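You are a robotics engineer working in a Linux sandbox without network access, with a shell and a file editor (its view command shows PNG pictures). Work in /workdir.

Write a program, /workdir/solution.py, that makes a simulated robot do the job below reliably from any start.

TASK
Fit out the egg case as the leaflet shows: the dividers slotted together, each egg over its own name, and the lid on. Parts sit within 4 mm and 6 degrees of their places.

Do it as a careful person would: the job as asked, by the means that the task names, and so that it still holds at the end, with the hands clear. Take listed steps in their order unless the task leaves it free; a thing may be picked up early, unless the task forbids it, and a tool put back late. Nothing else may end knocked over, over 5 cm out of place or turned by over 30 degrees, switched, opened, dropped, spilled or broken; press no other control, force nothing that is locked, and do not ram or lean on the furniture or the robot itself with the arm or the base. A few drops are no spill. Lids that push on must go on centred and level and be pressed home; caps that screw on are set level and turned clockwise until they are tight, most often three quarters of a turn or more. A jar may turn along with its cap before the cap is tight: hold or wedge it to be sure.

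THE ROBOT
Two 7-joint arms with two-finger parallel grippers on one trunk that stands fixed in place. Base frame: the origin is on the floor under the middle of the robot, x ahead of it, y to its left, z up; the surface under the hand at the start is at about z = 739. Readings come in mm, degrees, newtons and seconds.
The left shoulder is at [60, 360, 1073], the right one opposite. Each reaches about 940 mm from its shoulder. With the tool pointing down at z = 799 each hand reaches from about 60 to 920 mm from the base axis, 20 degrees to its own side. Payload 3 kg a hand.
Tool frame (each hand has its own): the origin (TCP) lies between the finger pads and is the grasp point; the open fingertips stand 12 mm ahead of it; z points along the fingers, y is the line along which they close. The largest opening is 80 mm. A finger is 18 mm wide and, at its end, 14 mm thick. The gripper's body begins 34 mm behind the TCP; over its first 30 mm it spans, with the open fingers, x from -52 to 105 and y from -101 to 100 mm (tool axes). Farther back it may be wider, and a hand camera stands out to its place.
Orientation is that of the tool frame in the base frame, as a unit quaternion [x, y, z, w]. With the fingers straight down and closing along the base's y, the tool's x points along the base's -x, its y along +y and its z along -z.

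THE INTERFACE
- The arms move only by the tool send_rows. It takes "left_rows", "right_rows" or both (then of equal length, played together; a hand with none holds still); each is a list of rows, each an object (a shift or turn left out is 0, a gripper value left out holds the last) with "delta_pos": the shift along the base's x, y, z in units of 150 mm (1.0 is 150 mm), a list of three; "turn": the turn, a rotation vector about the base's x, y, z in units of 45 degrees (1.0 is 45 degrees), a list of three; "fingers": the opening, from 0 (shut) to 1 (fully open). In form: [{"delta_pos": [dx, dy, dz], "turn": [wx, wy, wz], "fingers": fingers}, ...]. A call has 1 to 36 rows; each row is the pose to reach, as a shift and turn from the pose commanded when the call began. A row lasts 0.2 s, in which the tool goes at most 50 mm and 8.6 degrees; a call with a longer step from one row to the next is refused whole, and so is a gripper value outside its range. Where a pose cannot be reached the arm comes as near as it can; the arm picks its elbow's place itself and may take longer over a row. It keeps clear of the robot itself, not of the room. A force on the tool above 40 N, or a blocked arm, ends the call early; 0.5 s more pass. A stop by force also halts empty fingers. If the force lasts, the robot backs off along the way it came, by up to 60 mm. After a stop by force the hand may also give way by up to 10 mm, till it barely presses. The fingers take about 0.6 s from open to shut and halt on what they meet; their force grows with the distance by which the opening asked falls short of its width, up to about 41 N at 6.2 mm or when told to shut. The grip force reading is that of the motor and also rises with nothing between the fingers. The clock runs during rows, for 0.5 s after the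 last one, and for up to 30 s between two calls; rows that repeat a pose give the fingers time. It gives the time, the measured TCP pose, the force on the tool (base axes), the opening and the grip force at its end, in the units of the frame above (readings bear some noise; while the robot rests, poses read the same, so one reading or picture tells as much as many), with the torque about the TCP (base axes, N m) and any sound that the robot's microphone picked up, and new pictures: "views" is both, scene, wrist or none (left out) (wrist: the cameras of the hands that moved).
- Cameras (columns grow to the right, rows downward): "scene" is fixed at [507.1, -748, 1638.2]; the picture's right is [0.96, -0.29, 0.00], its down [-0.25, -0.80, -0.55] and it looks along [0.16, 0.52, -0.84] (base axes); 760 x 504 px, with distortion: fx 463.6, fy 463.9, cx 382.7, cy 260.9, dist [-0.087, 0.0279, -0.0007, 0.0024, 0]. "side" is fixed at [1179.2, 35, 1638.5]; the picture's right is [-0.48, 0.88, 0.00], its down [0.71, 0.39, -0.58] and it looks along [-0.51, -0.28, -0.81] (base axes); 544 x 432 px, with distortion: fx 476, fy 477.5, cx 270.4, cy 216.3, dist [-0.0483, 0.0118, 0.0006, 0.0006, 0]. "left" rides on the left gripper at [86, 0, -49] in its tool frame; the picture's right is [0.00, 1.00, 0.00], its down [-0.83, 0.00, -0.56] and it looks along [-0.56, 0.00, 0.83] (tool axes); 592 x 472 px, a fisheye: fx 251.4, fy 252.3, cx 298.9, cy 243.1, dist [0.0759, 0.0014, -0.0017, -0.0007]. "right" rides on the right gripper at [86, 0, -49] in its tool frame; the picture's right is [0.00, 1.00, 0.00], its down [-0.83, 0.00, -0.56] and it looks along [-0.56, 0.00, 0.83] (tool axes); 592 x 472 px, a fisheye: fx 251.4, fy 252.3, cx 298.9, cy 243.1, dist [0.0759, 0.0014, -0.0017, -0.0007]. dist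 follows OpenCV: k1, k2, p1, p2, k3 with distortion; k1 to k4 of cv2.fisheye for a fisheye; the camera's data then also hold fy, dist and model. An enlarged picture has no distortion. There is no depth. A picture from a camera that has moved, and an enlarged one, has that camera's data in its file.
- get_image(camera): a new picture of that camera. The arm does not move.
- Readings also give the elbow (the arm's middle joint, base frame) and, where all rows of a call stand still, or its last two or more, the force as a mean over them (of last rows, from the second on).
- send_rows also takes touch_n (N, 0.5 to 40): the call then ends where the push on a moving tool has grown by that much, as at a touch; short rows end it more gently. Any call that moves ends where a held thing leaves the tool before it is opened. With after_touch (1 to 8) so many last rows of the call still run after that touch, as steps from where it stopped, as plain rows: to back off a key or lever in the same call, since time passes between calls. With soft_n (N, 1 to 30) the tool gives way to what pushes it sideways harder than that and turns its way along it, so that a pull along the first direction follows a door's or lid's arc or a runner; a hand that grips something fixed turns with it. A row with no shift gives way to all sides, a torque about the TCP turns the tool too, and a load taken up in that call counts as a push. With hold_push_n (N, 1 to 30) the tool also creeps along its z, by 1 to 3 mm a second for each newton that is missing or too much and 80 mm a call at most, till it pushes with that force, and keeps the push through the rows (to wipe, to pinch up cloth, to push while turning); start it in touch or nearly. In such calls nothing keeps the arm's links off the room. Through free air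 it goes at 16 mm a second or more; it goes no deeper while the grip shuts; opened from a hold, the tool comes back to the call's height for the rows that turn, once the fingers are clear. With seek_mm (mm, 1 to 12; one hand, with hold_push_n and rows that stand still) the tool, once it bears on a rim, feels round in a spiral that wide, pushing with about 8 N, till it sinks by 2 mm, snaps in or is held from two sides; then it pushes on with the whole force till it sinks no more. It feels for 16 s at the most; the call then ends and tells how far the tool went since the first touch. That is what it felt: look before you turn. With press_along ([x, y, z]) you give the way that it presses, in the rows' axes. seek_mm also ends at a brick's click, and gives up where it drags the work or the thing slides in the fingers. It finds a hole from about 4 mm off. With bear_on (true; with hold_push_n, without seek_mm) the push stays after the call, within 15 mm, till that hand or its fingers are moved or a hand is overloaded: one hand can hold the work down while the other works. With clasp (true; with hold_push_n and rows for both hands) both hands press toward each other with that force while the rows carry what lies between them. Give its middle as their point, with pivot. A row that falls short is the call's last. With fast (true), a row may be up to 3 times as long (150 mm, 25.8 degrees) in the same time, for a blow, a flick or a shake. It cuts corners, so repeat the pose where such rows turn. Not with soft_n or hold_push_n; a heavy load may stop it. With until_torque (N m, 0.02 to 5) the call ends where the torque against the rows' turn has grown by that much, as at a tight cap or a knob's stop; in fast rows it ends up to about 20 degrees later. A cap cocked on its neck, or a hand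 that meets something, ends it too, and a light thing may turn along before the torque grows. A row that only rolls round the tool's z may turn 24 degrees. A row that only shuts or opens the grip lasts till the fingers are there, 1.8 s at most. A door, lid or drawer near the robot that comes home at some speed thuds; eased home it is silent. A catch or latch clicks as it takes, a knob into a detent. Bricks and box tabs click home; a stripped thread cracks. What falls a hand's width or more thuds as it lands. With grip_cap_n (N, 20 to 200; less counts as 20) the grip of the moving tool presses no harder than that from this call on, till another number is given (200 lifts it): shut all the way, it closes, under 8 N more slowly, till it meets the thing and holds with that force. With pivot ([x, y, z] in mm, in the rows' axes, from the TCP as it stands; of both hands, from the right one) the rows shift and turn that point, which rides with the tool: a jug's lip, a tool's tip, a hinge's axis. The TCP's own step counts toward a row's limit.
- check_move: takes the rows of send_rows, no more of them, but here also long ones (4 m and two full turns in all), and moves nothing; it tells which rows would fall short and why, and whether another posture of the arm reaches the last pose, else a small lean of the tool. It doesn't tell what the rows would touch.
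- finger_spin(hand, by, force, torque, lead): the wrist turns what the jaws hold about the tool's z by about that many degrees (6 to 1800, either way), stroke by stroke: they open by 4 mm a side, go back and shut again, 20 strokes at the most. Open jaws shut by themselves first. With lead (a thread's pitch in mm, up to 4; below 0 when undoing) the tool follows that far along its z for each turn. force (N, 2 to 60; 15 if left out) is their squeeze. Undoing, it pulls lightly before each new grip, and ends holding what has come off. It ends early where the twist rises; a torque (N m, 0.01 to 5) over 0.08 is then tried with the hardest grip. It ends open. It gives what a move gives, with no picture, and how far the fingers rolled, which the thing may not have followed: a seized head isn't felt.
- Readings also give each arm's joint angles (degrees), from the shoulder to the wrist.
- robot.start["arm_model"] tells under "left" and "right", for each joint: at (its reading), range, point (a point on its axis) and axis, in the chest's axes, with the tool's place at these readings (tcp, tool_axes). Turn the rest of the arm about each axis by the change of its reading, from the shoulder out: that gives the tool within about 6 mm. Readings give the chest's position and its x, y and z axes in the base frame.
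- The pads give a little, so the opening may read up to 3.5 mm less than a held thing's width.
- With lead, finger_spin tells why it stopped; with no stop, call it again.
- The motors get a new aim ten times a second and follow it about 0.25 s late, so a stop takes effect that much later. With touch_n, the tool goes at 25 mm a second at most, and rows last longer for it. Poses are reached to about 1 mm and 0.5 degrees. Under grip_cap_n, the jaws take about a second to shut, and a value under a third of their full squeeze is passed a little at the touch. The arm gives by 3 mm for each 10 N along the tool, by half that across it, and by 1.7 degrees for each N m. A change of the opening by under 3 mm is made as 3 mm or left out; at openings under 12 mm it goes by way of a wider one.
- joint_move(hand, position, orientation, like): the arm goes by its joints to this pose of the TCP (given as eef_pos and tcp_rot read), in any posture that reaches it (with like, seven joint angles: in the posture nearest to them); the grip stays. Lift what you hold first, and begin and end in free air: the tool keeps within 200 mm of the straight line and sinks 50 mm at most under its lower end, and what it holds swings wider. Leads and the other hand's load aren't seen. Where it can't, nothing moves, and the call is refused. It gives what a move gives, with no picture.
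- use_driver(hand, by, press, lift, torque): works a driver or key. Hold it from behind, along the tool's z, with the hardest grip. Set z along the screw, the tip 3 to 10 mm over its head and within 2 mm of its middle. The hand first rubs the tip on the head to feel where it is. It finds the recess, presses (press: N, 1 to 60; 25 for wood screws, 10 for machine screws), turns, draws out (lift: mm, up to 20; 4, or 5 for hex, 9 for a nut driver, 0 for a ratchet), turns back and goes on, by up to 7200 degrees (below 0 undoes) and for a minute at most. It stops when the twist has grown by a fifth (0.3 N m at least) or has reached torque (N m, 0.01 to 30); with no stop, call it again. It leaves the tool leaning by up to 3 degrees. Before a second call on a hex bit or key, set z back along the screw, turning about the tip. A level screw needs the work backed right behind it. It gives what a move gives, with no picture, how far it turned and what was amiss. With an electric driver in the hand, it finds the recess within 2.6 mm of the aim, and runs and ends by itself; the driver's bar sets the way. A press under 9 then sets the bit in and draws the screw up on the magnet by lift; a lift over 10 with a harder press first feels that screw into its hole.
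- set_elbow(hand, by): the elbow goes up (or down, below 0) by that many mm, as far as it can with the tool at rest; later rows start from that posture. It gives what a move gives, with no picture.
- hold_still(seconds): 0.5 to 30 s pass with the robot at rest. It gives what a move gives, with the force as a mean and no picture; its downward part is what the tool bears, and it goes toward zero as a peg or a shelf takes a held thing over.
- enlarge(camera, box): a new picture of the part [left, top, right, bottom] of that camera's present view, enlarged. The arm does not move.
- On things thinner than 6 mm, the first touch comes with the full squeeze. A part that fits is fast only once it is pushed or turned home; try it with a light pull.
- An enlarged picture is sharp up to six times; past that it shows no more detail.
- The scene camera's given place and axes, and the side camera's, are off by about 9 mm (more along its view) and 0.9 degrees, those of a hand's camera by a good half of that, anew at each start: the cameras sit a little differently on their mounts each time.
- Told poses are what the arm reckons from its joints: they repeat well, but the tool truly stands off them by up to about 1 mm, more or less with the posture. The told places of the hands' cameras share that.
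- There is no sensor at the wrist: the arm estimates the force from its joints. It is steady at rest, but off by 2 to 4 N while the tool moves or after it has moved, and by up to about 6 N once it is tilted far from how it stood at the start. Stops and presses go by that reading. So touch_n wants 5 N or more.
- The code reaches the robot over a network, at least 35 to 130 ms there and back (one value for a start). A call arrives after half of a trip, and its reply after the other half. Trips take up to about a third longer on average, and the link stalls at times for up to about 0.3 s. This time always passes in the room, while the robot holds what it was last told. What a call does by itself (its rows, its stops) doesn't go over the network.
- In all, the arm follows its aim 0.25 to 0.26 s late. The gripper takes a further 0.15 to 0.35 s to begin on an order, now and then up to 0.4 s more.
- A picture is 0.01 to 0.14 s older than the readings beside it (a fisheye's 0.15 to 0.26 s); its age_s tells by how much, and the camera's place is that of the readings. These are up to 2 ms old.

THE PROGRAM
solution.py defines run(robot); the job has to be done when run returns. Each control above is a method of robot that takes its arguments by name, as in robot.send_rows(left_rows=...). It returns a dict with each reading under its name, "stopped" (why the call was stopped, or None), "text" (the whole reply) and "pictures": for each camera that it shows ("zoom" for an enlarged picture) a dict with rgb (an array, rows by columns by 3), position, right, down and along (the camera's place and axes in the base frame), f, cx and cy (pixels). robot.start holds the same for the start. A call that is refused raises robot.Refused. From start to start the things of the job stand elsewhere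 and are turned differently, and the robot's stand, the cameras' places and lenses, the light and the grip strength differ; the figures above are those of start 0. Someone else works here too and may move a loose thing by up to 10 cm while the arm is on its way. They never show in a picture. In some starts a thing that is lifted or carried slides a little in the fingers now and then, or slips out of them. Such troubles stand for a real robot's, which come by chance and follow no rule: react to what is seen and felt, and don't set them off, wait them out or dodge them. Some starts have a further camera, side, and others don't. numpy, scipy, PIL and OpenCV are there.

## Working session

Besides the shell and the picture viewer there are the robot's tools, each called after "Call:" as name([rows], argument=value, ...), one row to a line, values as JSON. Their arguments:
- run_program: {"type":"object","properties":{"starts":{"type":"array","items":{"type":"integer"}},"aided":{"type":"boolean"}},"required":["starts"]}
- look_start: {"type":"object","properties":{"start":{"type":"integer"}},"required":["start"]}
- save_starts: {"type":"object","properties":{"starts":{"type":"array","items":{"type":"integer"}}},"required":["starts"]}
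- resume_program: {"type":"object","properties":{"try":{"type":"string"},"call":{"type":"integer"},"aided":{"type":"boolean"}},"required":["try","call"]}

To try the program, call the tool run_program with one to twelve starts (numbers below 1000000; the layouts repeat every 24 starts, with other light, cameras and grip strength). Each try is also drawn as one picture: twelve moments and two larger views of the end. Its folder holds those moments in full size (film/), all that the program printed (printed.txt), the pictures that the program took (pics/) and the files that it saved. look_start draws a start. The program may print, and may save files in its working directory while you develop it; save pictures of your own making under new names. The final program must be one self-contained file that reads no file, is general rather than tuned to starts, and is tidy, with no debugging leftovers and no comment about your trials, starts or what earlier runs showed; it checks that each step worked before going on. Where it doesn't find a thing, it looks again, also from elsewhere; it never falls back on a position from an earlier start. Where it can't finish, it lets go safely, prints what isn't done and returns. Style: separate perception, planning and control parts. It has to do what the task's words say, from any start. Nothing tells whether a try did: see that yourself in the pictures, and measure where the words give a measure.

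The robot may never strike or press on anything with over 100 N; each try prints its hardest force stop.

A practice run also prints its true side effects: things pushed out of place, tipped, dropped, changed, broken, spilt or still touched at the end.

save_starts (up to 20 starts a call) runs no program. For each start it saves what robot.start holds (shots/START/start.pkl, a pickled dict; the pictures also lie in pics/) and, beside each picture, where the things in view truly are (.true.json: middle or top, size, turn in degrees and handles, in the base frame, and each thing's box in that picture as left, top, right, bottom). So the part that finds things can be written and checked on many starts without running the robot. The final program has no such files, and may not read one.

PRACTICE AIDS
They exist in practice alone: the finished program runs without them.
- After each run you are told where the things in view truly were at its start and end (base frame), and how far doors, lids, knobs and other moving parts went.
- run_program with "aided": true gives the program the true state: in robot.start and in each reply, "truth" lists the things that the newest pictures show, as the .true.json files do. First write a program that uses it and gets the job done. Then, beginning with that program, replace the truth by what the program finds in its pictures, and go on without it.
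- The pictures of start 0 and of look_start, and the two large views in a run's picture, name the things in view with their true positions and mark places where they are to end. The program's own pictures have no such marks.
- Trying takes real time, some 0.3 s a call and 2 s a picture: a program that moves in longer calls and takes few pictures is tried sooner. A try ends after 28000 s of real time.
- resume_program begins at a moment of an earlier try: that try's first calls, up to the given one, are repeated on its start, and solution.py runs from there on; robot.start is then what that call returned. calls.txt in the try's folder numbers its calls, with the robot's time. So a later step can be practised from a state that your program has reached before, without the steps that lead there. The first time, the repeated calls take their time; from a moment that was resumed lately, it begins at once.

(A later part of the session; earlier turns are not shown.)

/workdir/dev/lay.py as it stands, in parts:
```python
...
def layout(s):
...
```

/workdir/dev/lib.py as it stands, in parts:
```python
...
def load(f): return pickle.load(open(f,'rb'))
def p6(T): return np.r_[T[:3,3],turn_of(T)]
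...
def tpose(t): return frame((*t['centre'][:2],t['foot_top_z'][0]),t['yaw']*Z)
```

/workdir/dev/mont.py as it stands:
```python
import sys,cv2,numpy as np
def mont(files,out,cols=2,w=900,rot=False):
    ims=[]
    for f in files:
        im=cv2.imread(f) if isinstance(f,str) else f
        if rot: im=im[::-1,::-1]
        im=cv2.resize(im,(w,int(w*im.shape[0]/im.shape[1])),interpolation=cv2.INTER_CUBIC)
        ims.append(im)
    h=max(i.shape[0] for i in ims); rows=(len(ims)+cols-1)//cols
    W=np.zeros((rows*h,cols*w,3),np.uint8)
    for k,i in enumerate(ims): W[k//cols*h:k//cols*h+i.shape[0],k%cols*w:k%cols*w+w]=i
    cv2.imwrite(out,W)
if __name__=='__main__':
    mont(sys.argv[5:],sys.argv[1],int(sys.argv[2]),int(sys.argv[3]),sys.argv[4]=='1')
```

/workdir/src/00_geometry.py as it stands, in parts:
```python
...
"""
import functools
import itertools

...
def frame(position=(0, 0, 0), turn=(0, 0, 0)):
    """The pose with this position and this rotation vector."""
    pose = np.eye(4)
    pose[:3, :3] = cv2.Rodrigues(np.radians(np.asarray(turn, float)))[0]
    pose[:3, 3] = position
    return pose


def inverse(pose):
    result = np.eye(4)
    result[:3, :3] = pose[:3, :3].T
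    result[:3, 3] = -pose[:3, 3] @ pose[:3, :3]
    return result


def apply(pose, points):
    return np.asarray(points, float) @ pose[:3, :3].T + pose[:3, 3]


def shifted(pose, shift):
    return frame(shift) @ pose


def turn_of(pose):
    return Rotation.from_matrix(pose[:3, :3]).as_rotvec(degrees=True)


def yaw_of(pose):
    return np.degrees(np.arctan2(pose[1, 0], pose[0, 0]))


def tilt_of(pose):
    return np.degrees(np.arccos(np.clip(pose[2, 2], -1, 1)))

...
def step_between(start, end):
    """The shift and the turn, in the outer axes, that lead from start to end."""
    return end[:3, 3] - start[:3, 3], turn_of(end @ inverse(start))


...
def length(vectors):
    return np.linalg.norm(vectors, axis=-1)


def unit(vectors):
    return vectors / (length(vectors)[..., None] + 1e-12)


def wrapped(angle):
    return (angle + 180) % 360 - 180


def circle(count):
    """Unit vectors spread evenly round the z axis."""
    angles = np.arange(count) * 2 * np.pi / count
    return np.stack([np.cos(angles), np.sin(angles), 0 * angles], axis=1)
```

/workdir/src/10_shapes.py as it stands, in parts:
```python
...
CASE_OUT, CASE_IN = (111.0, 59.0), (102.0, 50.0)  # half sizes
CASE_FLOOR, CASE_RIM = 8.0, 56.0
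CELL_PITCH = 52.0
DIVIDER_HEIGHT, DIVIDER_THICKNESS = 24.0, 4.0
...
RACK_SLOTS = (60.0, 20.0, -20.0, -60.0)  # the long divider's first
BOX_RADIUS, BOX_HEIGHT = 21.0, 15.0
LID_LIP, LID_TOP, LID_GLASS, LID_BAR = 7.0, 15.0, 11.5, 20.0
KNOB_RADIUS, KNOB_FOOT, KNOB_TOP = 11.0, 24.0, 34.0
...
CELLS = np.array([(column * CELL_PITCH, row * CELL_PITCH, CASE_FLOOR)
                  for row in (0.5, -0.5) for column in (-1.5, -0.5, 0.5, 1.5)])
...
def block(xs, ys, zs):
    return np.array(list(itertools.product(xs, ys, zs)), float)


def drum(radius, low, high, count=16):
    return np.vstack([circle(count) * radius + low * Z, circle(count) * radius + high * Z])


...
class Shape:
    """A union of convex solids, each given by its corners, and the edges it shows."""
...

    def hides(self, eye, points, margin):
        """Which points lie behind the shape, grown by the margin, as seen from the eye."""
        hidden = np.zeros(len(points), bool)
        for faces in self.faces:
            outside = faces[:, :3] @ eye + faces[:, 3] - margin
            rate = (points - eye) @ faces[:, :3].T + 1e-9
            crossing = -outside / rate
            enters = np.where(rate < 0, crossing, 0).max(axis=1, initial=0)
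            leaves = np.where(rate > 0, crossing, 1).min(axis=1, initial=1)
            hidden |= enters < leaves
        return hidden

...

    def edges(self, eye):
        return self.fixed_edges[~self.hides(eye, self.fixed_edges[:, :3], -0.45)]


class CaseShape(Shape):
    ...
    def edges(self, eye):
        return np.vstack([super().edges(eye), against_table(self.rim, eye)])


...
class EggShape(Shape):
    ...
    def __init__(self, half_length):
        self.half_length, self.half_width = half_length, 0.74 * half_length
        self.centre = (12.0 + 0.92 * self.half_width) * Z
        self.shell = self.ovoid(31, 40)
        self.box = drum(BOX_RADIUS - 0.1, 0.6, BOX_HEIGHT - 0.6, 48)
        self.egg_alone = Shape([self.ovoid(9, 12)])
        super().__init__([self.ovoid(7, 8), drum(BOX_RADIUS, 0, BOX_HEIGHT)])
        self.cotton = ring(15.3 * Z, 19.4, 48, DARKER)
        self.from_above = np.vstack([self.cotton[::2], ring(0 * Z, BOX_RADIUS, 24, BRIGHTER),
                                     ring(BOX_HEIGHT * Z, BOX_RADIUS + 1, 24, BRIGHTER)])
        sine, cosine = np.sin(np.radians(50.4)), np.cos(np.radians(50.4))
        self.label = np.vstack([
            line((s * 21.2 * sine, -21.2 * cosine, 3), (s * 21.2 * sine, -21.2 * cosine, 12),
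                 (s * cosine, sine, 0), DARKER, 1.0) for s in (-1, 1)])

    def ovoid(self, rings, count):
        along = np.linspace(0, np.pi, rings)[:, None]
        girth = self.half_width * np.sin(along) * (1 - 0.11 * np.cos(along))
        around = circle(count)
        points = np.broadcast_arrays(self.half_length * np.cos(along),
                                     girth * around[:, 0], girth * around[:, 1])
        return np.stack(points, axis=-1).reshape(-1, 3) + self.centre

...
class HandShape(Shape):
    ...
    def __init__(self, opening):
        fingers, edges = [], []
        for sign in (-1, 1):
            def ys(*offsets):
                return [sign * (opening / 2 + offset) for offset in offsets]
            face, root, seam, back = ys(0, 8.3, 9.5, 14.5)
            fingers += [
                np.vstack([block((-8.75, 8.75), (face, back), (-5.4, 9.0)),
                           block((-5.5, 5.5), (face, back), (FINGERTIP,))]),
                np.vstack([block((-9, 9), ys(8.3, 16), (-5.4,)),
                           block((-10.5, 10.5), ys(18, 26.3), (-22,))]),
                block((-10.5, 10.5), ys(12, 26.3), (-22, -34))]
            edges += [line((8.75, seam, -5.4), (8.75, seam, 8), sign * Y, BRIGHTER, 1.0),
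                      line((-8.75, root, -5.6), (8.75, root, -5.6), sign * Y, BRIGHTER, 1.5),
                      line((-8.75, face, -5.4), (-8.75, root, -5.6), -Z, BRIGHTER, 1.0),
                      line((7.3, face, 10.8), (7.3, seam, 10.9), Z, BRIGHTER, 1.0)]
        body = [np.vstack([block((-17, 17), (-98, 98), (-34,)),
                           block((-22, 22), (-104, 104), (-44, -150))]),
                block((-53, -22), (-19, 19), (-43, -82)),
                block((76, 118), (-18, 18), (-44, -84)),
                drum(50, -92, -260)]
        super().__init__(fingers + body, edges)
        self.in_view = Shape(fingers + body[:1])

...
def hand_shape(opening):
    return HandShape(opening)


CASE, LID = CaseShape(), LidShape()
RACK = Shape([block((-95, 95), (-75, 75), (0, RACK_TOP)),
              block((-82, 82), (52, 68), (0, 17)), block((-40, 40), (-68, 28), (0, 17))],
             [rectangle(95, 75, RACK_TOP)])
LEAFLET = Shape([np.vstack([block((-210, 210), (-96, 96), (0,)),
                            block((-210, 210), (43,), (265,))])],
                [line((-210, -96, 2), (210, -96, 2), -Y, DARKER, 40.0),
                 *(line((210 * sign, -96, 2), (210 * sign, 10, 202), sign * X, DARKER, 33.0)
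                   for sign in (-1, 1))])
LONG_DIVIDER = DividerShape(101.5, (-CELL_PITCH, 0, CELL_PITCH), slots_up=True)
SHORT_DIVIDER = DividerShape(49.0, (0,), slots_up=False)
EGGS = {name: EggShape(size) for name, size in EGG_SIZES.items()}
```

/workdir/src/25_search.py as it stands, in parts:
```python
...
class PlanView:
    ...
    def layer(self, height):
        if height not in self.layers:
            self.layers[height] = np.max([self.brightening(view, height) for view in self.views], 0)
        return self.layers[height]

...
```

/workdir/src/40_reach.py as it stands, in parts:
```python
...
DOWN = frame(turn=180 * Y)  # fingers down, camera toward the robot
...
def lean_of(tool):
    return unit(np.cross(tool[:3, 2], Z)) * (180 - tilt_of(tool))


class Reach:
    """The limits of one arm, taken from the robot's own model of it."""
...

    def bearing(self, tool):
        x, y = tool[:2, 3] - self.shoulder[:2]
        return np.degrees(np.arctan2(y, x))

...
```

```bash
cd /workdir && python3 - <<'E'
p='src/10_shapes.py'; s=open(p).read()
i=s.index('    def hides('); j=s.index('    def edges(self, eye):')
s=s[:i]+'''    def passages(self, starts, rays, margin):
        """Where rays enter and leave each solid, grown by the margin, as multiples of the ray."""
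        for faces in self.faces:
            rate = rays @ faces[:, :3].T + 1e-9
            crossing = (margin - faces[:, 3] - starts @ faces[:, :3].T) / rate
            yield (np.where(rate < 0, crossing, -np.inf).max(axis=1),
                   np.where(rate > 0, crossing, np.inf).min(axis=1))

    def hides(self, eye, points, margin):
        """Which points lie behind the shape as seen from the eye."""
        return np.any([np.maximum(enters, 0) < np.minimum(leaves, 1)
                       for enters, leaves in self.passages(eye, points - eye, margin)], axis=0)

    def overlap(self, pose, points, margin):
        """How far the points must rise to lie above the shape; below 0 if they may sink."""
        near = length(points[:, :2] - apply(pose, self.middle)[:2]) < self.radius + 2 * margin
        if not near.any():
            return -np.inf
        passages = self.passages(apply(inverse(pose), points[near]), pose[2, :3], margin)
        return max(leaves[enters < leaves].max(initial=-np.inf) for enters, leaves in passages)

    @functools.cached_property
    def wireframe(self):
        """Points along the edges and across the faces, closer together on small solids."""
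        points = []
        for solid in self.solids:
            spacing = np.clip(length(np.ptp(solid, axis=0)) / 25, 1.5, 7.0)
            sides = {pair for triangle in ConvexHull(solid).simplices
                     for pair in itertools.combinations(sorted(triangle), 2)}
            dense = np.vstack([np.linspace(solid[a], solid[b],
                                           int(length(solid[a] - solid[b]) / spacing) + 2)
                               for a, b in sides])
            kept = np.unique(np.rint(dense / spacing), axis=0, return_index=True)[1]
            points += [solid, dense[kept]]
        return np.vstack(points)

'''+s[j:]
s=s.replace('''        body = [np.vstack([block((-17, 17), (-98, 98), (-34,)),
                           block((-22, 22), (-104, 104), (-44, -150))]),
                block((-53, -22), (-19, 19), (-43, -82)),
                block((76, 118), (-18, 18), (-44, -84)),
                drum(50, -92, -260)]
        super().__init__(fingers + body, edges)
''','''            bulk.append(np.vstack([fingers[-3], fingers[-1]]))
        body = [np.vstack([block((-17, 17), (-98, 98), (-34,)),
                           block((-22, 22), (-104, 104), (-44, -110))]),
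                block((-53, -22), (-19, 19), (-43, -82)),
                block((76, 118), (-18, 18), (-44, -84))]
        super().__init__(bulk + body, edges)
''').replace("fingers, edges = [], []","fingers, bulk, edges = [], [], []")
s=s.replace("super().__init__([self.ovoid(7, 8), drum(BOX_RADIUS, 0, BOX_HEIGHT)])","""self.box_alone = Shape([drum(BOX_RADIUS, 0, BOX_HEIGHT)])
        super().__init__([self.ovoid(7, 8), *self.box_alone.solids])""")
s=s.replace("self.box = drum(BOX_RADIUS - 0.1, 0.6, BOX_HEIGHT - 0.6, 48)","self.box = drum(BOX_RADIUS - 0.2, 1.0, BOX_HEIGHT - 0.6, 48)")
open(p,'w').write(s)
p='src/00_geometry.py'; s=open(p).read()
s=s.replace('''    return np.asarray(points, float) @ pose[:3, :3].T + pose[:3, 3]
''','''    return np.asarray(points, float) @ pose[:3, :3].T + pose[:3, 3]


def apply_each(poses, points):
    """The points as each of a stack of poses places them."""
    return points @ poses[..., :3, :3].swapaxes(-1, -2) + poses[..., None, :3, 3]


def standing(x, y, height, yaw):
    """A stack of upright poses."""
    x, y, angle = np.broadcast_arrays(x, y, np.radians(yaw))
    poses = np.tile(frame(height * Z), (*x.shape, 1, 1))
    poses[..., 0, 0] = poses[..., 1, 1] = np.cos(angle)
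    poses[..., 1, 0], poses[..., 0, 1] = np.sin(angle), -np.sin(angle)
    poses[..., 0, 3], poses[..., 1, 3] = x, y
    return poses
''').replace("import functools\n","import collections\nimport functools\n")
open(p,'w').write(s)
p='src/40_reach.py'; s=open(p).read()
i=s.index('    def bearing')
s=s[:i]+'''    def bearing(self, tools):
        away = tools[..., :3, 3] - self.shoulder
        return np.degrees(np.arctan2(away[..., 1], away[..., 0]))

    def twist(self, tools):
        """How far the last joint stands from the middle of its range."""
        upright = tools @ DOWN
        yaw = np.arctan2(upright[..., 1, 0] - upright[..., 0, 1],
                         upright[..., 0, 0] + upright[..., 1, 1])
        return wrapped(np.degrees(yaw) - self.bearing(tools) - self.easy_twist)

    def yaw(self, tools):
        """The tool's yaw, counted on past half a turn the way the wrist has to go."""
        return self.bearing(tools) + self.easy_twist + self.twist(tools)

    def slack(self, tools):
        """How much further the arm could stretch at each pose; below 0 if it can't get there."""
        fingers = tools[..., :3, 2]
        flange = tools[..., :3, 3] - self.hand * fingers - self.shoulder
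        wrist = flange - self.crank * unit(np.cross(fingers, np.cross(flange, fingers)))
        span = length(wrist)
        at_wrist = (span ** 2 + self.forearm ** 2 - self.upper_arm ** 2) / (2 * span * self.forearm)
        bend = np.degrees(np.arccos(np.sum(unit(wrist) * fingers, axis=-1))
                          - np.arccos(np.clip(at_wrist, -1, 1)))
        in_range = (0 < bend) & (bend < 150) & (abs(self.twist(tools)) < self.twist_range - 15)
        return np.where(in_range, self.upper_arm + self.forearm - span, -100.0)

    def strain(self, tools, least_slack=4.0):
        """A cost that grows toward the arm's limits and is endless beyond them."""
        slack = self.slack(tools)
        cost = 150 / (abs(slack) + 3) + 3 * (self.twist(tools) / 150) ** 4
        return np.where(slack > least_slack, cost, np.inf)
'''
open(p,'w').write(s)
E
cat > src/30_bench.py <<'E'

# =============================================================================
# Perception: what is known to stand where
# =============================================================================

class Thing:
    def __init__(self, name, shape, seats=()):
        self.name, self.shape = name, shape
        self.seats = list(seats)  # its possible places, in the frame of the case
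        self.pose = None          # unknown until it has been seen
        self.home = None          # the rack or the case, while it stands in one
        self.tint = None          # an egg's colour

    @property
    def is_egg(self):
        return isinstance(self.shape, EggShape)

    @property
    def is_divider(self):
        return isinstance(self.shape, DividerShape)


class Bench:
    """The things of the job. `parts` lists those to be fitted, in the order of work."""

    def __init__(self):
        self.table = None    # its height
        self.outline = None  # round the part of the table that is known to bear things
        self.case, self.rack = Thing("case", CASE), Thing("rack", RACK)
        self.leaflet = Thing("leaflet", LEAFLET)
        self.dividers = [Thing("long divider", LONG_DIVIDER, [frame(CASE_FLOOR * Z)])]
        for name, x in (("middle", 0), ("left", -CELL_PITCH), ("right", CELL_PITCH)):
            seats = [frame((x, 0, CASE_FLOOR), yaw * Z) for yaw in (90, -90)]
            self.dividers.append(Thing(name + " short divider", SHORT_DIVIDER, seats))
        self.eggs = [Thing(name + " egg", shape, [frame(cell)])
                     for (name, shape), cell in zip(EGGS.items(), CELLS)]
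        self.lid = Thing("lid", LID, [frame((CASE_RIM - LID_LIP) * Z)])
        # Within a row the middle eggs go first, the smaller one ahead: that leaves
        # the fingers most room.
        eggs = sorted(self.eggs, key=lambda egg: (
            -egg.seats[0][1, 3], abs(egg.seats[0][0, 3]), egg.shape.half_length))
        self.parts = [*self.dividers, *eggs, self.lid]
        self.things = [self.case, self.rack, self.leaflet, *self.parts]

    def others(self, *left_out):
        """The (shape, pose) pairs of everything that has been seen, but for these."""
        return [(thing.shape, thing.pose) for thing in self.things
                if thing.pose is not None and thing not in left_out]

    def contents(self, holder):
        return [part for part in self.parts if part.home is holder]

    def update(self, thing, pose):
        """Note a thing's new pose; what stands in it goes along."""
        for part in self.contents(thing):
            part.pose = pose @ inverse(thing.pose) @ part.pose
        thing.pose = pose

    def misfit(self, part):
        """How far a part is from its place in the case, in mm and in degrees."""
        steps = [step_between(self.case.pose @ seat @ frame(part.shape.middle),
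                              part.pose @ frame(part.shape.middle)) for seat in part.seats]
        shift, turn = min(steps, key=lambda step: length(step[1]))
        return length(shift), length(turn)
E
cat > src/45_grasps.py <<'E'

# =============================================================================
# Planning: grasps and clearances
# =============================================================================

# `tool` is the tool's pose in the thing's frame, `width` what lies between the pads.
Grasp = collections.namedtuple("Grasp", "tool width cost")
APPROACH_GAP, RELEASE_GAP = 8.0, 3.0  # how much wider than the thing the fingers stand


def grasp_at(point, width, yaw, pitch=0, roll=0, depth=0.0, cost=0.0):
    """The grasp that has a point of the thing `depth` ahead of the TCP, between the pads.

    The pitch leans the hand away from its camera, the roll toward one finger.
    """
    on_pad = depth * np.array([-0.5 * np.sin(np.radians(pitch)), 0, 1])
    tool = (frame(point, yaw * Z) @ frame(turn=roll * X) @ frame(turn=pitch * Y)
            @ DOWN @ frame(-on_pad))
    return Grasp(tool, width, cost + abs(pitch) / 10)


def egg_grasps(shape):
    for yaw, pitch in itertools.product((0, 180), (-15, 0, 15, 30, 45)):
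        yield grasp_at(shape.centre, 2 * shape.half_length, yaw + 90, pitch, depth=8)
        for roll in (-12, -6, 0, 6, 12):
            yield grasp_at(shape.centre, 2 * shape.half_width, yaw, pitch, roll, depth=8)


def box_grasps():
    for yaw, pitch in itertools.product(range(0, 360, 15), (0, 20, 35, 45)):
        yield grasp_at(9 * Z, 2 * BOX_RADIUS, yaw, pitch, depth=5.5, cost=-3)


def divider_grasps(shape):
    """Grasps beside the slots; the camera should look down on the end on its side."""
    places = (26, 72) if shape is LONG_DIVIDER else (17,)
    for place, sign, yaw, pitch, height in itertools.product(
            places, (-1, 1), (0, 180), (0, 12, 24), (22, 26)):
        toward_camera = sign * np.cos(np.radians(yaw)) < 0
        end_in_view = shape.half_length - (place if toward_camera else -place) < 85
        yield grasp_at((sign * place, 0, height), DIVIDER_THICKNESS, yaw, pitch,
                       cost=place / 10 + (height - 22) / 2 + pitch / 6 + 8 * (not end_in_view))


def lid_grasps():
    for yaw, pitch in itertools.product(range(0, 360, 15), (0, 15, 30, 40, 48)):
        yield grasp_at((KNOB_FOOT + 4) * Z, 2 * KNOB_RADIUS, yaw, pitch,
                       depth=max(0, pitch - 30) / 3, cost=2 * abs(np.cos(np.radians(yaw))))


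def case_grasps():
    end, side = np.add(CASE_OUT, CASE_IN) / 2
    walls = [((x, y * side), 0) for x in (-CELL_PITCH, 0, CELL_PITCH) for y in (-1, 1)]
    walls += [((x * end, 0), 90) for x in (-1, 1)]
    for (place, along), yaw, pitch in itertools.product(walls, (0, 180), (0, 15, 30)):
        yield grasp_at((*place, CASE_RIM - 3), CASE_OUT[0] - CASE_IN[0], along + yaw, pitch,
                       cost=length(place) / 20)


@functools.lru_cache(maxsize=None)
def grasps_of(shape):
    if isinstance(shape, EggShape):
        own_box = [(shape.box_alone, np.eye(4))]
        return [grasp for grasp in egg_grasps(shape)
                if hand_overlap(grasp.tool, grasp.width, own_box, 0.5) < 0] + [*box_grasps()]
    if isinstance(shape, DividerShape):
        return list(divider_grasps(shape))
    return list(lid_grasps() if shape is LID else case_grasps())


def overlap(points, obstacles, margin):
    """How far the points must rise to be clear of all the (shape, pose) pairs."""
    return max((shape.overlap(pose, points, margin + 10 * (shape is LEAFLET))
                for shape, pose in obstacles), default=-np.inf)


def hand_overlap(tool, opening, obstacles, margin):
    return overlap(apply(tool, hand_shape(round(opening)).wireframe), obstacles, margin)


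def way_in(tool):
    """The direction nearest to straight up in which the pads slide off what they held."""
    up = Z - tool[2, 1] * tool[:3, 1]
    return up / up[2]


class FloorPlan:
    """How far each spot of the table is from the nearest thing, and whether it bears."""
    CORNER, SIZE, CELL = np.array([200.0, -900.0]), (600, 900), 2.0

    def __init__(self, bench, *left_out):
        free = np.ones(self.SIZE, np.uint8)
        for shape, pose in bench.others(*left_out):
            self.fill(free, apply(pose, shape.corners))
        beyond = self.fill(np.ones(self.SIZE, np.uint8), bench.outline)
        self.room, self.overhang = (self.CELL * cv2.distanceTransform(mask, cv2.DIST_L2, 5)
                                    for mask in (free, beyond))

    def cells(self, points):
        cells = np.rint((points[..., :2] - self.CORNER) / self.CELL).astype(np.int32)
        return np.clip(cells, 0, np.subtract(self.SIZE, 1), dtype=np.int32)

    def fill(self, mask, points):
        return cv2.fillConvexPoly(mask, cv2.convexHull(self.cells(points)[:, ::-1].copy()), 0)

    def under(self, layer, shape, poses):
        """The values of a layer under a shape, for each of a stack of poses."""
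        half = shape.corners[:, :2].max(axis=0)
        foot = block(*(np.linspace(-size, size, int(size / 7)) for size in half), (0,))
        if isinstance(shape, EggShape):
            foot = BOX_RADIUS * circle(12)
        cells = self.cells(apply_each(poses, foot))
        return layer[cells[..., 0], cells[..., 1]]
E
cat > src/50_planner.py <<'E'

# =============================================================================
# Planning: which hand takes a thing, by which grasp and to where
# =============================================================================

# `goal` is the thing's pose at the release: in the frame of the case for a
# fitting, in the base frame for a move over the table.
Move = collections.namedtuple("Move", "side grasp goal")
Seating = collections.namedtuple("Seating", "grasp seat cost")
RELAY_COST, SHIFT_COST = 12.0, 25.0
FITTING_SLACK = 12.0


class Planner:
    def __init__(self, bench, reaches):
        self.bench, self.reaches = bench, reaches
        self.seatings = functools.lru_cache(maxsize=None)(self.find_seatings)

    def find_seatings(self, part):
        """The grasps that get a part into the case, each with the lowest pose it allows.

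        Walls and dividers leave the fingers no room beside an egg, so an egg is let
        go above its place. Of the grasps, those with the least fall are kept.
        """
        earlier = self.bench.parts[:self.bench.parts.index(part)]
        inside = [(CASE, np.eye(4))] + [(each.shape, each.seats[0]) for each in earlier]
        fixed = [pair for pair in inside if not isinstance(pair[0], EggShape)]
        found = []
        for grasp, seat in itertools.product(grasps_of(part.shape), part.seats):
            tool, opening = seat @ grasp.tool, grasp.width + RELEASE_GAP
            fall = max(0.0, hand_overlap(tool, opening, fixed, 0.8 if part.is_egg else 1.5),
                       hand_overlap(tool, grasp.width, inside[len(fixed):], 0.5))
            found.append((fall, Seating(grasp, shifted(seat, fall * Z), grasp.cost + fall)))
        allowed = min(fall for fall, _ in found) + 6 * part.is_egg
        return [seating for fall, seating in found if fall <= allowed]

    def has_room(self, thing, pose, grasp):
        """Whether the open hand fits round the thing if that stands at this pose."""
        tool = pose @ grasp.tool
        hand = apply(tool, hand_shape(round(grasp.width + APPROACH_GAP)).wireframe)
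        body = hand[(hand - tool[:3, 3]) @ tool[:3, 2] < -30]
        return (hand[:, 2].min() > self.bench.table + 1
                and overlap(hand, self.bench.others(thing), 1.5) < 0
                and overlap(body, [(thing.shape, pose)], 1.5) < 0)

    def fittings(self, part, poses, case):
        """The costs of taking a part from each pose into the case, by (side, seating)."""
        for (side, reach), seating in itertools.product(self.reaches.items(), self.seatings(part)):
            tool = seating.grasp.tool
            putting = seating.cost + reach.strain(case @ seating.seat @ tool, FITTING_SLACK)
            yield reach.strain(poses @ tool), putting, Move(side, seating.grasp, seating.seat)

    def fitting(self, part, pose):
        """The best move that takes a part from a pose straight into the case, if there is one."""
        options = [(taking + putting, move)
                   for taking, putting, move in self.fittings(part, pose, self.bench.case.pose)]
        return next((move for cost, move in sorted(options, key=lambda option: option[0])
                     if cost < np.inf and self.has_room(part, pose, move.grasp)), None)

    def carries(self, thing, spots):
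        """The costs of taking a thing to each spot, by (side, grasp)."""
        options = []
        for (side, reach), grasp in itertools.product(self.reaches.items(), grasps_of(thing.shape)):
            taking = grasp.cost + reach.strain(thing.pose @ grasp.tool)
            if taking < np.inf and self.has_room(thing, thing.pose, grasp):
                options.append((taking + reach.strain(spots @ grasp.tool), side, grasp))
        return options

    def best_carry(self, thing, spots, spot_costs, suits=lambda spot: True):
        """The cheapest move to one of the spots that has room and suits, with its cost."""
        options = self.carries(thing, spots)
        costs = np.array([cost for cost, _, _ in options]).reshape(-1, len(spots)) + spot_costs
        for _ in range(400):
            if not np.any(costs < np.inf):
                break
            option, spot = np.unravel_index(costs.argmin(), costs.shape)
            _, side, grasp = options[option]
            if not self.has_room(thing, spots[spot], grasp):
                costs[option, spot] = np.inf
            elif not suits(spots[spot]):
                costs[:, spot] = np.inf
            else:
                return Move(side, grasp, spots[spot]), costs[option, spot]
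        return None, np.inf

    def spots_round(self, thing, span, step, turns):
        shifts = np.arange(-span, span + 1, step)
        changes = block(shifts, shifts, turns)
        x, y, yaw = (changes + (*thing.pose[:2, 3], yaw_of(thing.pose))).T
        return standing(x, y, self.bench.table, yaw), changes

    def relay(self, part):
        """A move that sets a part down where some hand can take it on into the case."""
        plan = FloorPlan(self.bench, part)
        spots, changes = self.spots_round(part, 480, 20, np.arange(-180, 180, 30))
        room = plan.under(plan.room, part.shape, spots).min(axis=1)
        free = (room > 10) & (plan.under(plan.overhang, part.shape, spots).max(axis=1) < 1)
        spots, changes, room = spots[free], changes[free], room[free]
        if not len(spots):
            return None
        onward = np.min([taking + putting for taking, putting, _
                         in self.fittings(part, spots, self.bench.case.pose)], axis=0)
        costs = onward + 100 / room + length(changes) / 100
        return self.best_carry(part, spots, costs, lambda spot: self.fitting(part, spot))[0]

    def work_at(self, spots, parts):
        """What it would cost to fit the parts with the case at each of the spots."""
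        total = 0.0
        for part in parts:
            costs = [putting + (taking if part.is_divider else min(taking, RELAY_COST))
                     for taking, putting, _ in self.fittings(part, part.pose, spots)]
            best = np.min(costs, axis=0)
            # Later parts may wait for the case to be moved once more.
            total = total + (best if part is parts[0] else np.minimum(best, 3 * SHIFT_COST))
        return total

    def case_shift(self, parts, only_if_needed):
        """A slide of the case to where the parts are easier to fit, if that is worth it."""
        case = self.bench.case
        staying = self.work_at(case.pose, parts[:1] if only_if_needed else parts)
        if only_if_needed and staying < np.inf:
            return None
        plan = FloorPlan(self.bench, case, *self.bench.contents(case))
        spots, changes = self.spots_round(case, 240, 12, np.arange(-48, 49, 8))
        room_now = plan.under(plan.room, CASE, case.pose).min()
        borne = plan.under(plan.overhang, CASE, spots).max(axis=1) < 20
        spots, changes = spots[borne], changes[borne]
        for share in np.linspace(1, 0.1, 10):
            x, y, yaw = (share * changes + (*case.pose[:2, 3], yaw_of(case.pose))).T
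            room = plan.under(plan.room, CASE, standing(x, y, 0, yaw)).min(axis=1)
            free = room >= (12 if share == 1 else min(8, room_now - 2))
            spots, changes = spots[free], changes[free]
        if not len(spots):
            return None
        loose = np.array([part.pose[:3, 3] for part in parts if part.is_egg]).reshape(-1, 3)
        beside = np.abs(apply_each(np.linalg.inv(spots), loose)[..., :2]) - CASE_OUT
        crowding = np.sum(np.maximum(0, 70 - length(np.maximum(beside, 0))), axis=1) / 4
        costs = self.work_at(spots, parts) + crowding + length(changes) / 15 + SHIFT_COST
        move, cost = self.best_carry(case, spots, costs)
        return move if cost < staying else None
E
cat > dev/t8.py <<'E'
from lib import *
from lay import layout
import time
st=load('../shots/0/start.pkl'); RE={h:Reach(st,h) for h in('left','right')}
def bench_of(s):
    L=layout(s); b=Bench(); b.case.pose=tpose(L['case']); b.table=b.case.pose[2,3]; b.lid.pose=tpose(L['lid'])
    b.rack.pose=tpose(L['long'])@frame((0,-60,-8))
    for d,y in zip(b.dividers,RACK_SLOTS): d.pose=b.rack.pose@frame((0,y,8)); d.home=b.rack
    for e in b.eggs: e.pose=tpose(L[e.name.split()[0]])
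    b.outline=np.vstack([apply(p,sh.corners) for sh,p in b.others()]); return b
def desc(m,pose,goal):
    r=RE[m.side]; t=pose@m.grasp.tool
    return f"{m.side[0]}{length(lean_of(t)):.0f}/{r.slack(t):.0f},{r.slack(goal@m.grasp.tool):.0f}"
cache={}
for s in map(int,sys.argv[1:]) if len(sys.argv)>1 else range(24):
    b=bench_of(s); P=Planner(b,RE); t=time.time(); o=f'{s}: '
    f=P.seatings; P.seatings=lambda part:cache.get(part.name) or cache.setdefault(part.name,f(part))
    for i,part in enumerate(b.parts):
        m=P.case_shift(b.parts[i:],i>0)
        if m: o+=f'[CASE {desc(m,b.case.pose,m.goal)} {(p6(m.goal)-p6(b.case.pose))[[0,1,5]].round().astype(int)}] '; b.update(b.case,m.goal)
        m=P.fitting(part,part.pose); o+=part.name[:3]+':'
        if not m and not part.is_divider:
            r=P.relay(part)
            if r: o+=f'<{desc(r,part.pose,r.goal)}>'; part.pose=r.goal; m=P.fitting(part,part.pose)
        o+=(desc(m,part.pose,b.case.pose@m.goal) if m else 'FAIL')+' '
        part.pose=b.case.pose@part.seats[0]; part.home=b.case
    print(o,round(time.time()-t))
for k,v in cache.items(): print(k,len(v),sorted({(round(x.grasp.width),round(x.seat[2,3]-8)) for x in v}))
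E
cd dev && python3 t8.py
```

```text
0: lon:r0/214,96 mid:r0/253,92 lef:r0/293,57 rig:r0/331,125 dov:FAIL plo:r0/43,77 thr:r15/67,47 roo:<l20/48,128>r12/101,143 nig:<l20/59,122>r0/63,117 gre:r0/119,83 sta:r15/28,181 kes:l45/27,45 lid:r0/103,84  7
1: [CASE l0/81,108 [-60 -36 -32]] lon:r0/60,19 mid:r12/95,36 lef:r24/127,14 rig:r0/178,49 dov:l30/36,106 plo:l15/324,66 thr:l15/184,79 roo:l12/123,51 nig:l0/124,70 gre:l0/237,77 sta:l6/270,40 kes:l6/42,60 lid:r48/35,80  1
2: [CASE l0/75,190 [-156  -48   24]] lon:r0/71,84 mid:r0/109,88 lef:r0/148,63 rig:r0/187,110 dov:l15/28,177 plo:l0/264,110 thr:l0/145,168 roo:l12/204,111 nig:l0/44,151 gre:l0/238,182 sta:l6/257,104 kes:l6/43,194 lid:r40/27,164  2
3: lon:r0/145,70 mid:r0/183,66 lef:r0/221,31 rig:r0/260,100 dov:l30/27,33 plo:r30/47,114 thr:r15/22,21 roo:<l0/99,181>r12/69,117 nig:l15/104,38 gre:r0/99,57 sta:l15/260,25 kes:l15/33,63 lid:r30/74,103  2
4: [CASE r0/76,220 [-144  -48  -16]] lon:r0/116,182 mid:r0/156,185 lef:r0/192,158 rig:r0/228,208 dov:l30/40,146 plo:l0/212,50 thr:l0/189,109 roo:l12/156,51 nig:l0/100,91 gre:l0/136,122 sta:l6/176,43 kes:l16/27,160 lid:r15/40,209  1
5: [CASE r0/67,187 [-144    0  -24]] lon:r0/105,150 mid:r0/145,153 lef:r0/182,126 rig:r0/218,177 dov:l15/65,135 plo:l0/230,67 thr:l0/92,123 roo:l12/166,70 nig:l0/38,109 gre:l0/175,139 sta:l6/192,61 kes:l16/41,173 lid:r40/43,228  2
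6: [CASE l0/147,212 [-96 -36  16]] lon:r0/40,86 mid:r0/81,90 lef:r0/120,65 rig:r0/159,111 dov:l0/69,163 plo:l0/257,133 thr:l0/154,194 roo:l12/230,132 nig:l0/201,172 gre:l0/262,204 sta:l6/302,125 kes:l12/40,199 lid:r48/8,161  1
7: [CASE l0/66,129 [-72 -24 -32]] lon:r0/76,82 mid:r0/102,72 lef:r0/139,29 rig:r0/176,113 dov:l15/63,97 plo:l0/212,46 thr:l0/166,55 roo:l12/147,78 nig:l0/90,97 gre:l0/213,102 sta:l6/199,69 kes:l0/47,106 lid:r40/38,125  1
8: lon:l0/27,125 mid:l0/16,112 lef:l0/42,134 rig:l0/67,87 dov:l15/50,129 plo:l0/306,63 thr:l0/246,107 roo:l12/242,75 nig:l0/82,109 gre:l0/311,133 sta:l6/321,65 kes:l12/98,113 lid:r40/41,53  1
9: [CASE l0/88,180 [-96 -36 -48]] lon:r0/64,44 mid:r0/92,30 lef:l0/15,136 rig:r0/167,75 dov:l0/97,97 plo:l0/319,99 thr:l0/174,95 roo:l12/168,138 nig:l0/106,150 gre:l0/234,149 sta:l6/315,129 kes:l12/54,101 lid:r48/7,77  1
10: [CASE l0/67,158 [-96 -12 -32]] lon:r0/97,81 mid:r0/130,71 lef:r0/169,28 rig:r0/207,112 dov:l30/45,160 plo:l0/253,75 thr:l0/124,84 roo:l12/171,107 nig:l0/132,126 gre:l0/234,132 sta:l6/233,97 kes:l6/33,113 lid:r30/45,92  1
11: [CASE l0/113,172 [-108  -96   -8]] lon:r0/40,101 mid:r0/81,108 lef:r0/120,86 rig:r0/159,126 dov:l0/69,127 plo:l0/223,94 thr:l0/142,160 roo:l12/120,90 nig:l0/287,132 gre:l0/242,167 sta:l6/226,83 kes:l16/38,213 lid:r48/25,184  1
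12: [CASE l0/98,199 [-144  -60   32]] lon:r0/38,86 mid:r0/77,89 lef:r0/116,64 rig:r0/156,111 dov:l0/51,148 plo:l0/278,119 thr:l0/152,177 roo:l12/241,119 nig:l0/179,159 gre:l0/263,191 sta:l6/312,111 kes:l12/75,183 lid:r48/12,175  1
13: [CASE r0/93,154 [-84  12 -32]] lon:r0/83,113 mid:r0/122,118 lef:r0/161,94 rig:r0/200,138 dov:l0/47,119 plo:l0/194,89 thr:l0/113,151 roo:l12/174,87 nig:l0/138,128 gre:l0/235,161 sta:l6/256,80 kes:l12/36,156 lid:r40/49,182  1
14: lon:r0/72,34 mid:r12/97,33 lef:r24/124,20 rig:r0/187,36 dov:l15/53,132 plo:l0/300,72 thr:l0/161,101 roo:l12/115,93 nig:l0/116,121 gre:l0/208,137 sta:l6/235,84 kes:l12/61,107 lid:r40/53,74  1
15: [CASE r0/72,194 [-144    0  -16]] lon:r0/159,159 mid:r0/199,160 lef:r0/238,131 rig:r0/277,186 dov:l15/37,119 plo:l0/202,53 thr:l0/67,105 roo:l12/68,58 nig:l0/48,96 gre:l0/134,123 sta:l6/173,50 kes:<l45/7,186>l12/154,111 lid:r30/51,187  2
16: [CASE r0/78,128 [-108   24  -48]] lon:r0/180,158 mid:r0/215,134 lef:r0/253,83 rig:r0/290,185 dov:<l30/12,101>r0/36,111 plo:r15/48,156 thr:r0/109,63 roo:l12/53,55 nig:l15/61,68 gre:r0/81,106 sta:l6/116,46 kes:<l35/43,182>r12/60,61 lid:r15/57,131  2
17: [CASE l0/76,155 [-132  -72   16]] lon:r0/82,103 mid:r0/121,107 lef:r0/160,81 rig:r0/199,129 dov:l0/81,103 plo:l0/299,74 thr:l0/193,132 roo:l12/272,76 nig:l0/122,115 gre:l0/230,146 sta:l6/233,69 kes:l15/14,199 lid:r40/24,182  1
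18: [CASE r0/79,170 [-108    0   32]] lon:r0/80,108 mid:r0/118,113 lef:r0/157,89 rig:r0/196,134 dov:<l45/13,138>l0/163,84 plo:l0/209,55 thr:l15/39,137 roo:l12/132,56 nig:l0/158,96 gre:l0/147,127 sta:l6/211,47 kes:l16/32,165 lid:r40/6,191  2
19: [CASE l0/82,168 [-132  -60   24]] lon:r0/9,70 mid:r0/48,78 lef:r0/88,58 rig:r0/127,94 dov:l0/94,124 plo:l0/308,91 thr:l0/181,157 roo:l12/206,86 nig:l0/98,128 gre:l0/207,163 sta:l6/254,79 kes:l16/46,210 lid:r48/5,155  1
20: lon:r0/135,34 mid:r0/172,40 lef:r0/210,20 rig:r0/248,58 dov:l15/20,89 plo:l15/289,59 thr:l0/135,79 roo:l12/44,23 nig:l0/140,63 gre:l0/199,93 sta:l0/221,33 kes:l15/64,164 lid:r30/69,95  1
21: [CASE r0/103,153 [-84   0 -48]] lon:r0/147,143 mid:r0/178,131 lef:r0/216,88 rig:r0/254,174 dov:l15/44,94 plo:l0/224,43 thr:l0/103,50 roo:l12/140,76 nig:l0/103,94 gre:l0/196,99 sta:l6/177,66 kes:l15/27,150 lid:r15/59,141  2
22: [CASE r0/68,213 [-156  -12  -16]] lon:r0/143,177 mid:r0/182,179 lef:r0/221,151 rig:r0/261,204 dov:<l35/30,99>l15/86,39 plo:l30/195,45 thr:r0/75,105 roo:<l0/44,65>r12/87,217 nig:l15/85,58 gre:r0/52,174 sta:l15/191,31 kes:l45/52,162 lid:r15/65,202  1
23: [CASE r0/70,180 [-132   12    0]] lon:r0/155,132 mid:r0/185,115 lef:r0/223,68 rig:r0/261,162 dov:l15/63,106 plo:l0/226,63 thr:l0/85,55 roo:l12/109,104 nig:l0/41,114 gre:l0/205,111 sta:l6/191,94 kes:l15/7,153 lid:r15/73,119  1
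long divider 40 [(4, 0)]
middle short divider 36 [(4, 0)]
left short divider 36 [(4, 0)]
right short divider 36 [(4, 0)]
dove egg 8 [(31, 6), (31, 7)]
plover egg 8 [(40, 3), (40, 4)]
thrush egg 20 [(20, 32), (20, 33), (27, 32), (27, 33)]
rook egg 18 [(28, 23), (28, 25), (28, 26), (28, 28), (38, 28)]
nightjar egg 8 [(32, 6), (32, 7)]
grebe egg 8 [(36, 5), (36, 6)]
starling egg 24 [(22, 28), (22, 31), (22, 32), (22, 33), (30, 31), (30, 32)]
kestrel egg 28 [(27, 23), (27, 26), (27, 27), (27, 28), (27, 29), (37, 28), (37, 29)]
lid 120 [(22, 41)]
```

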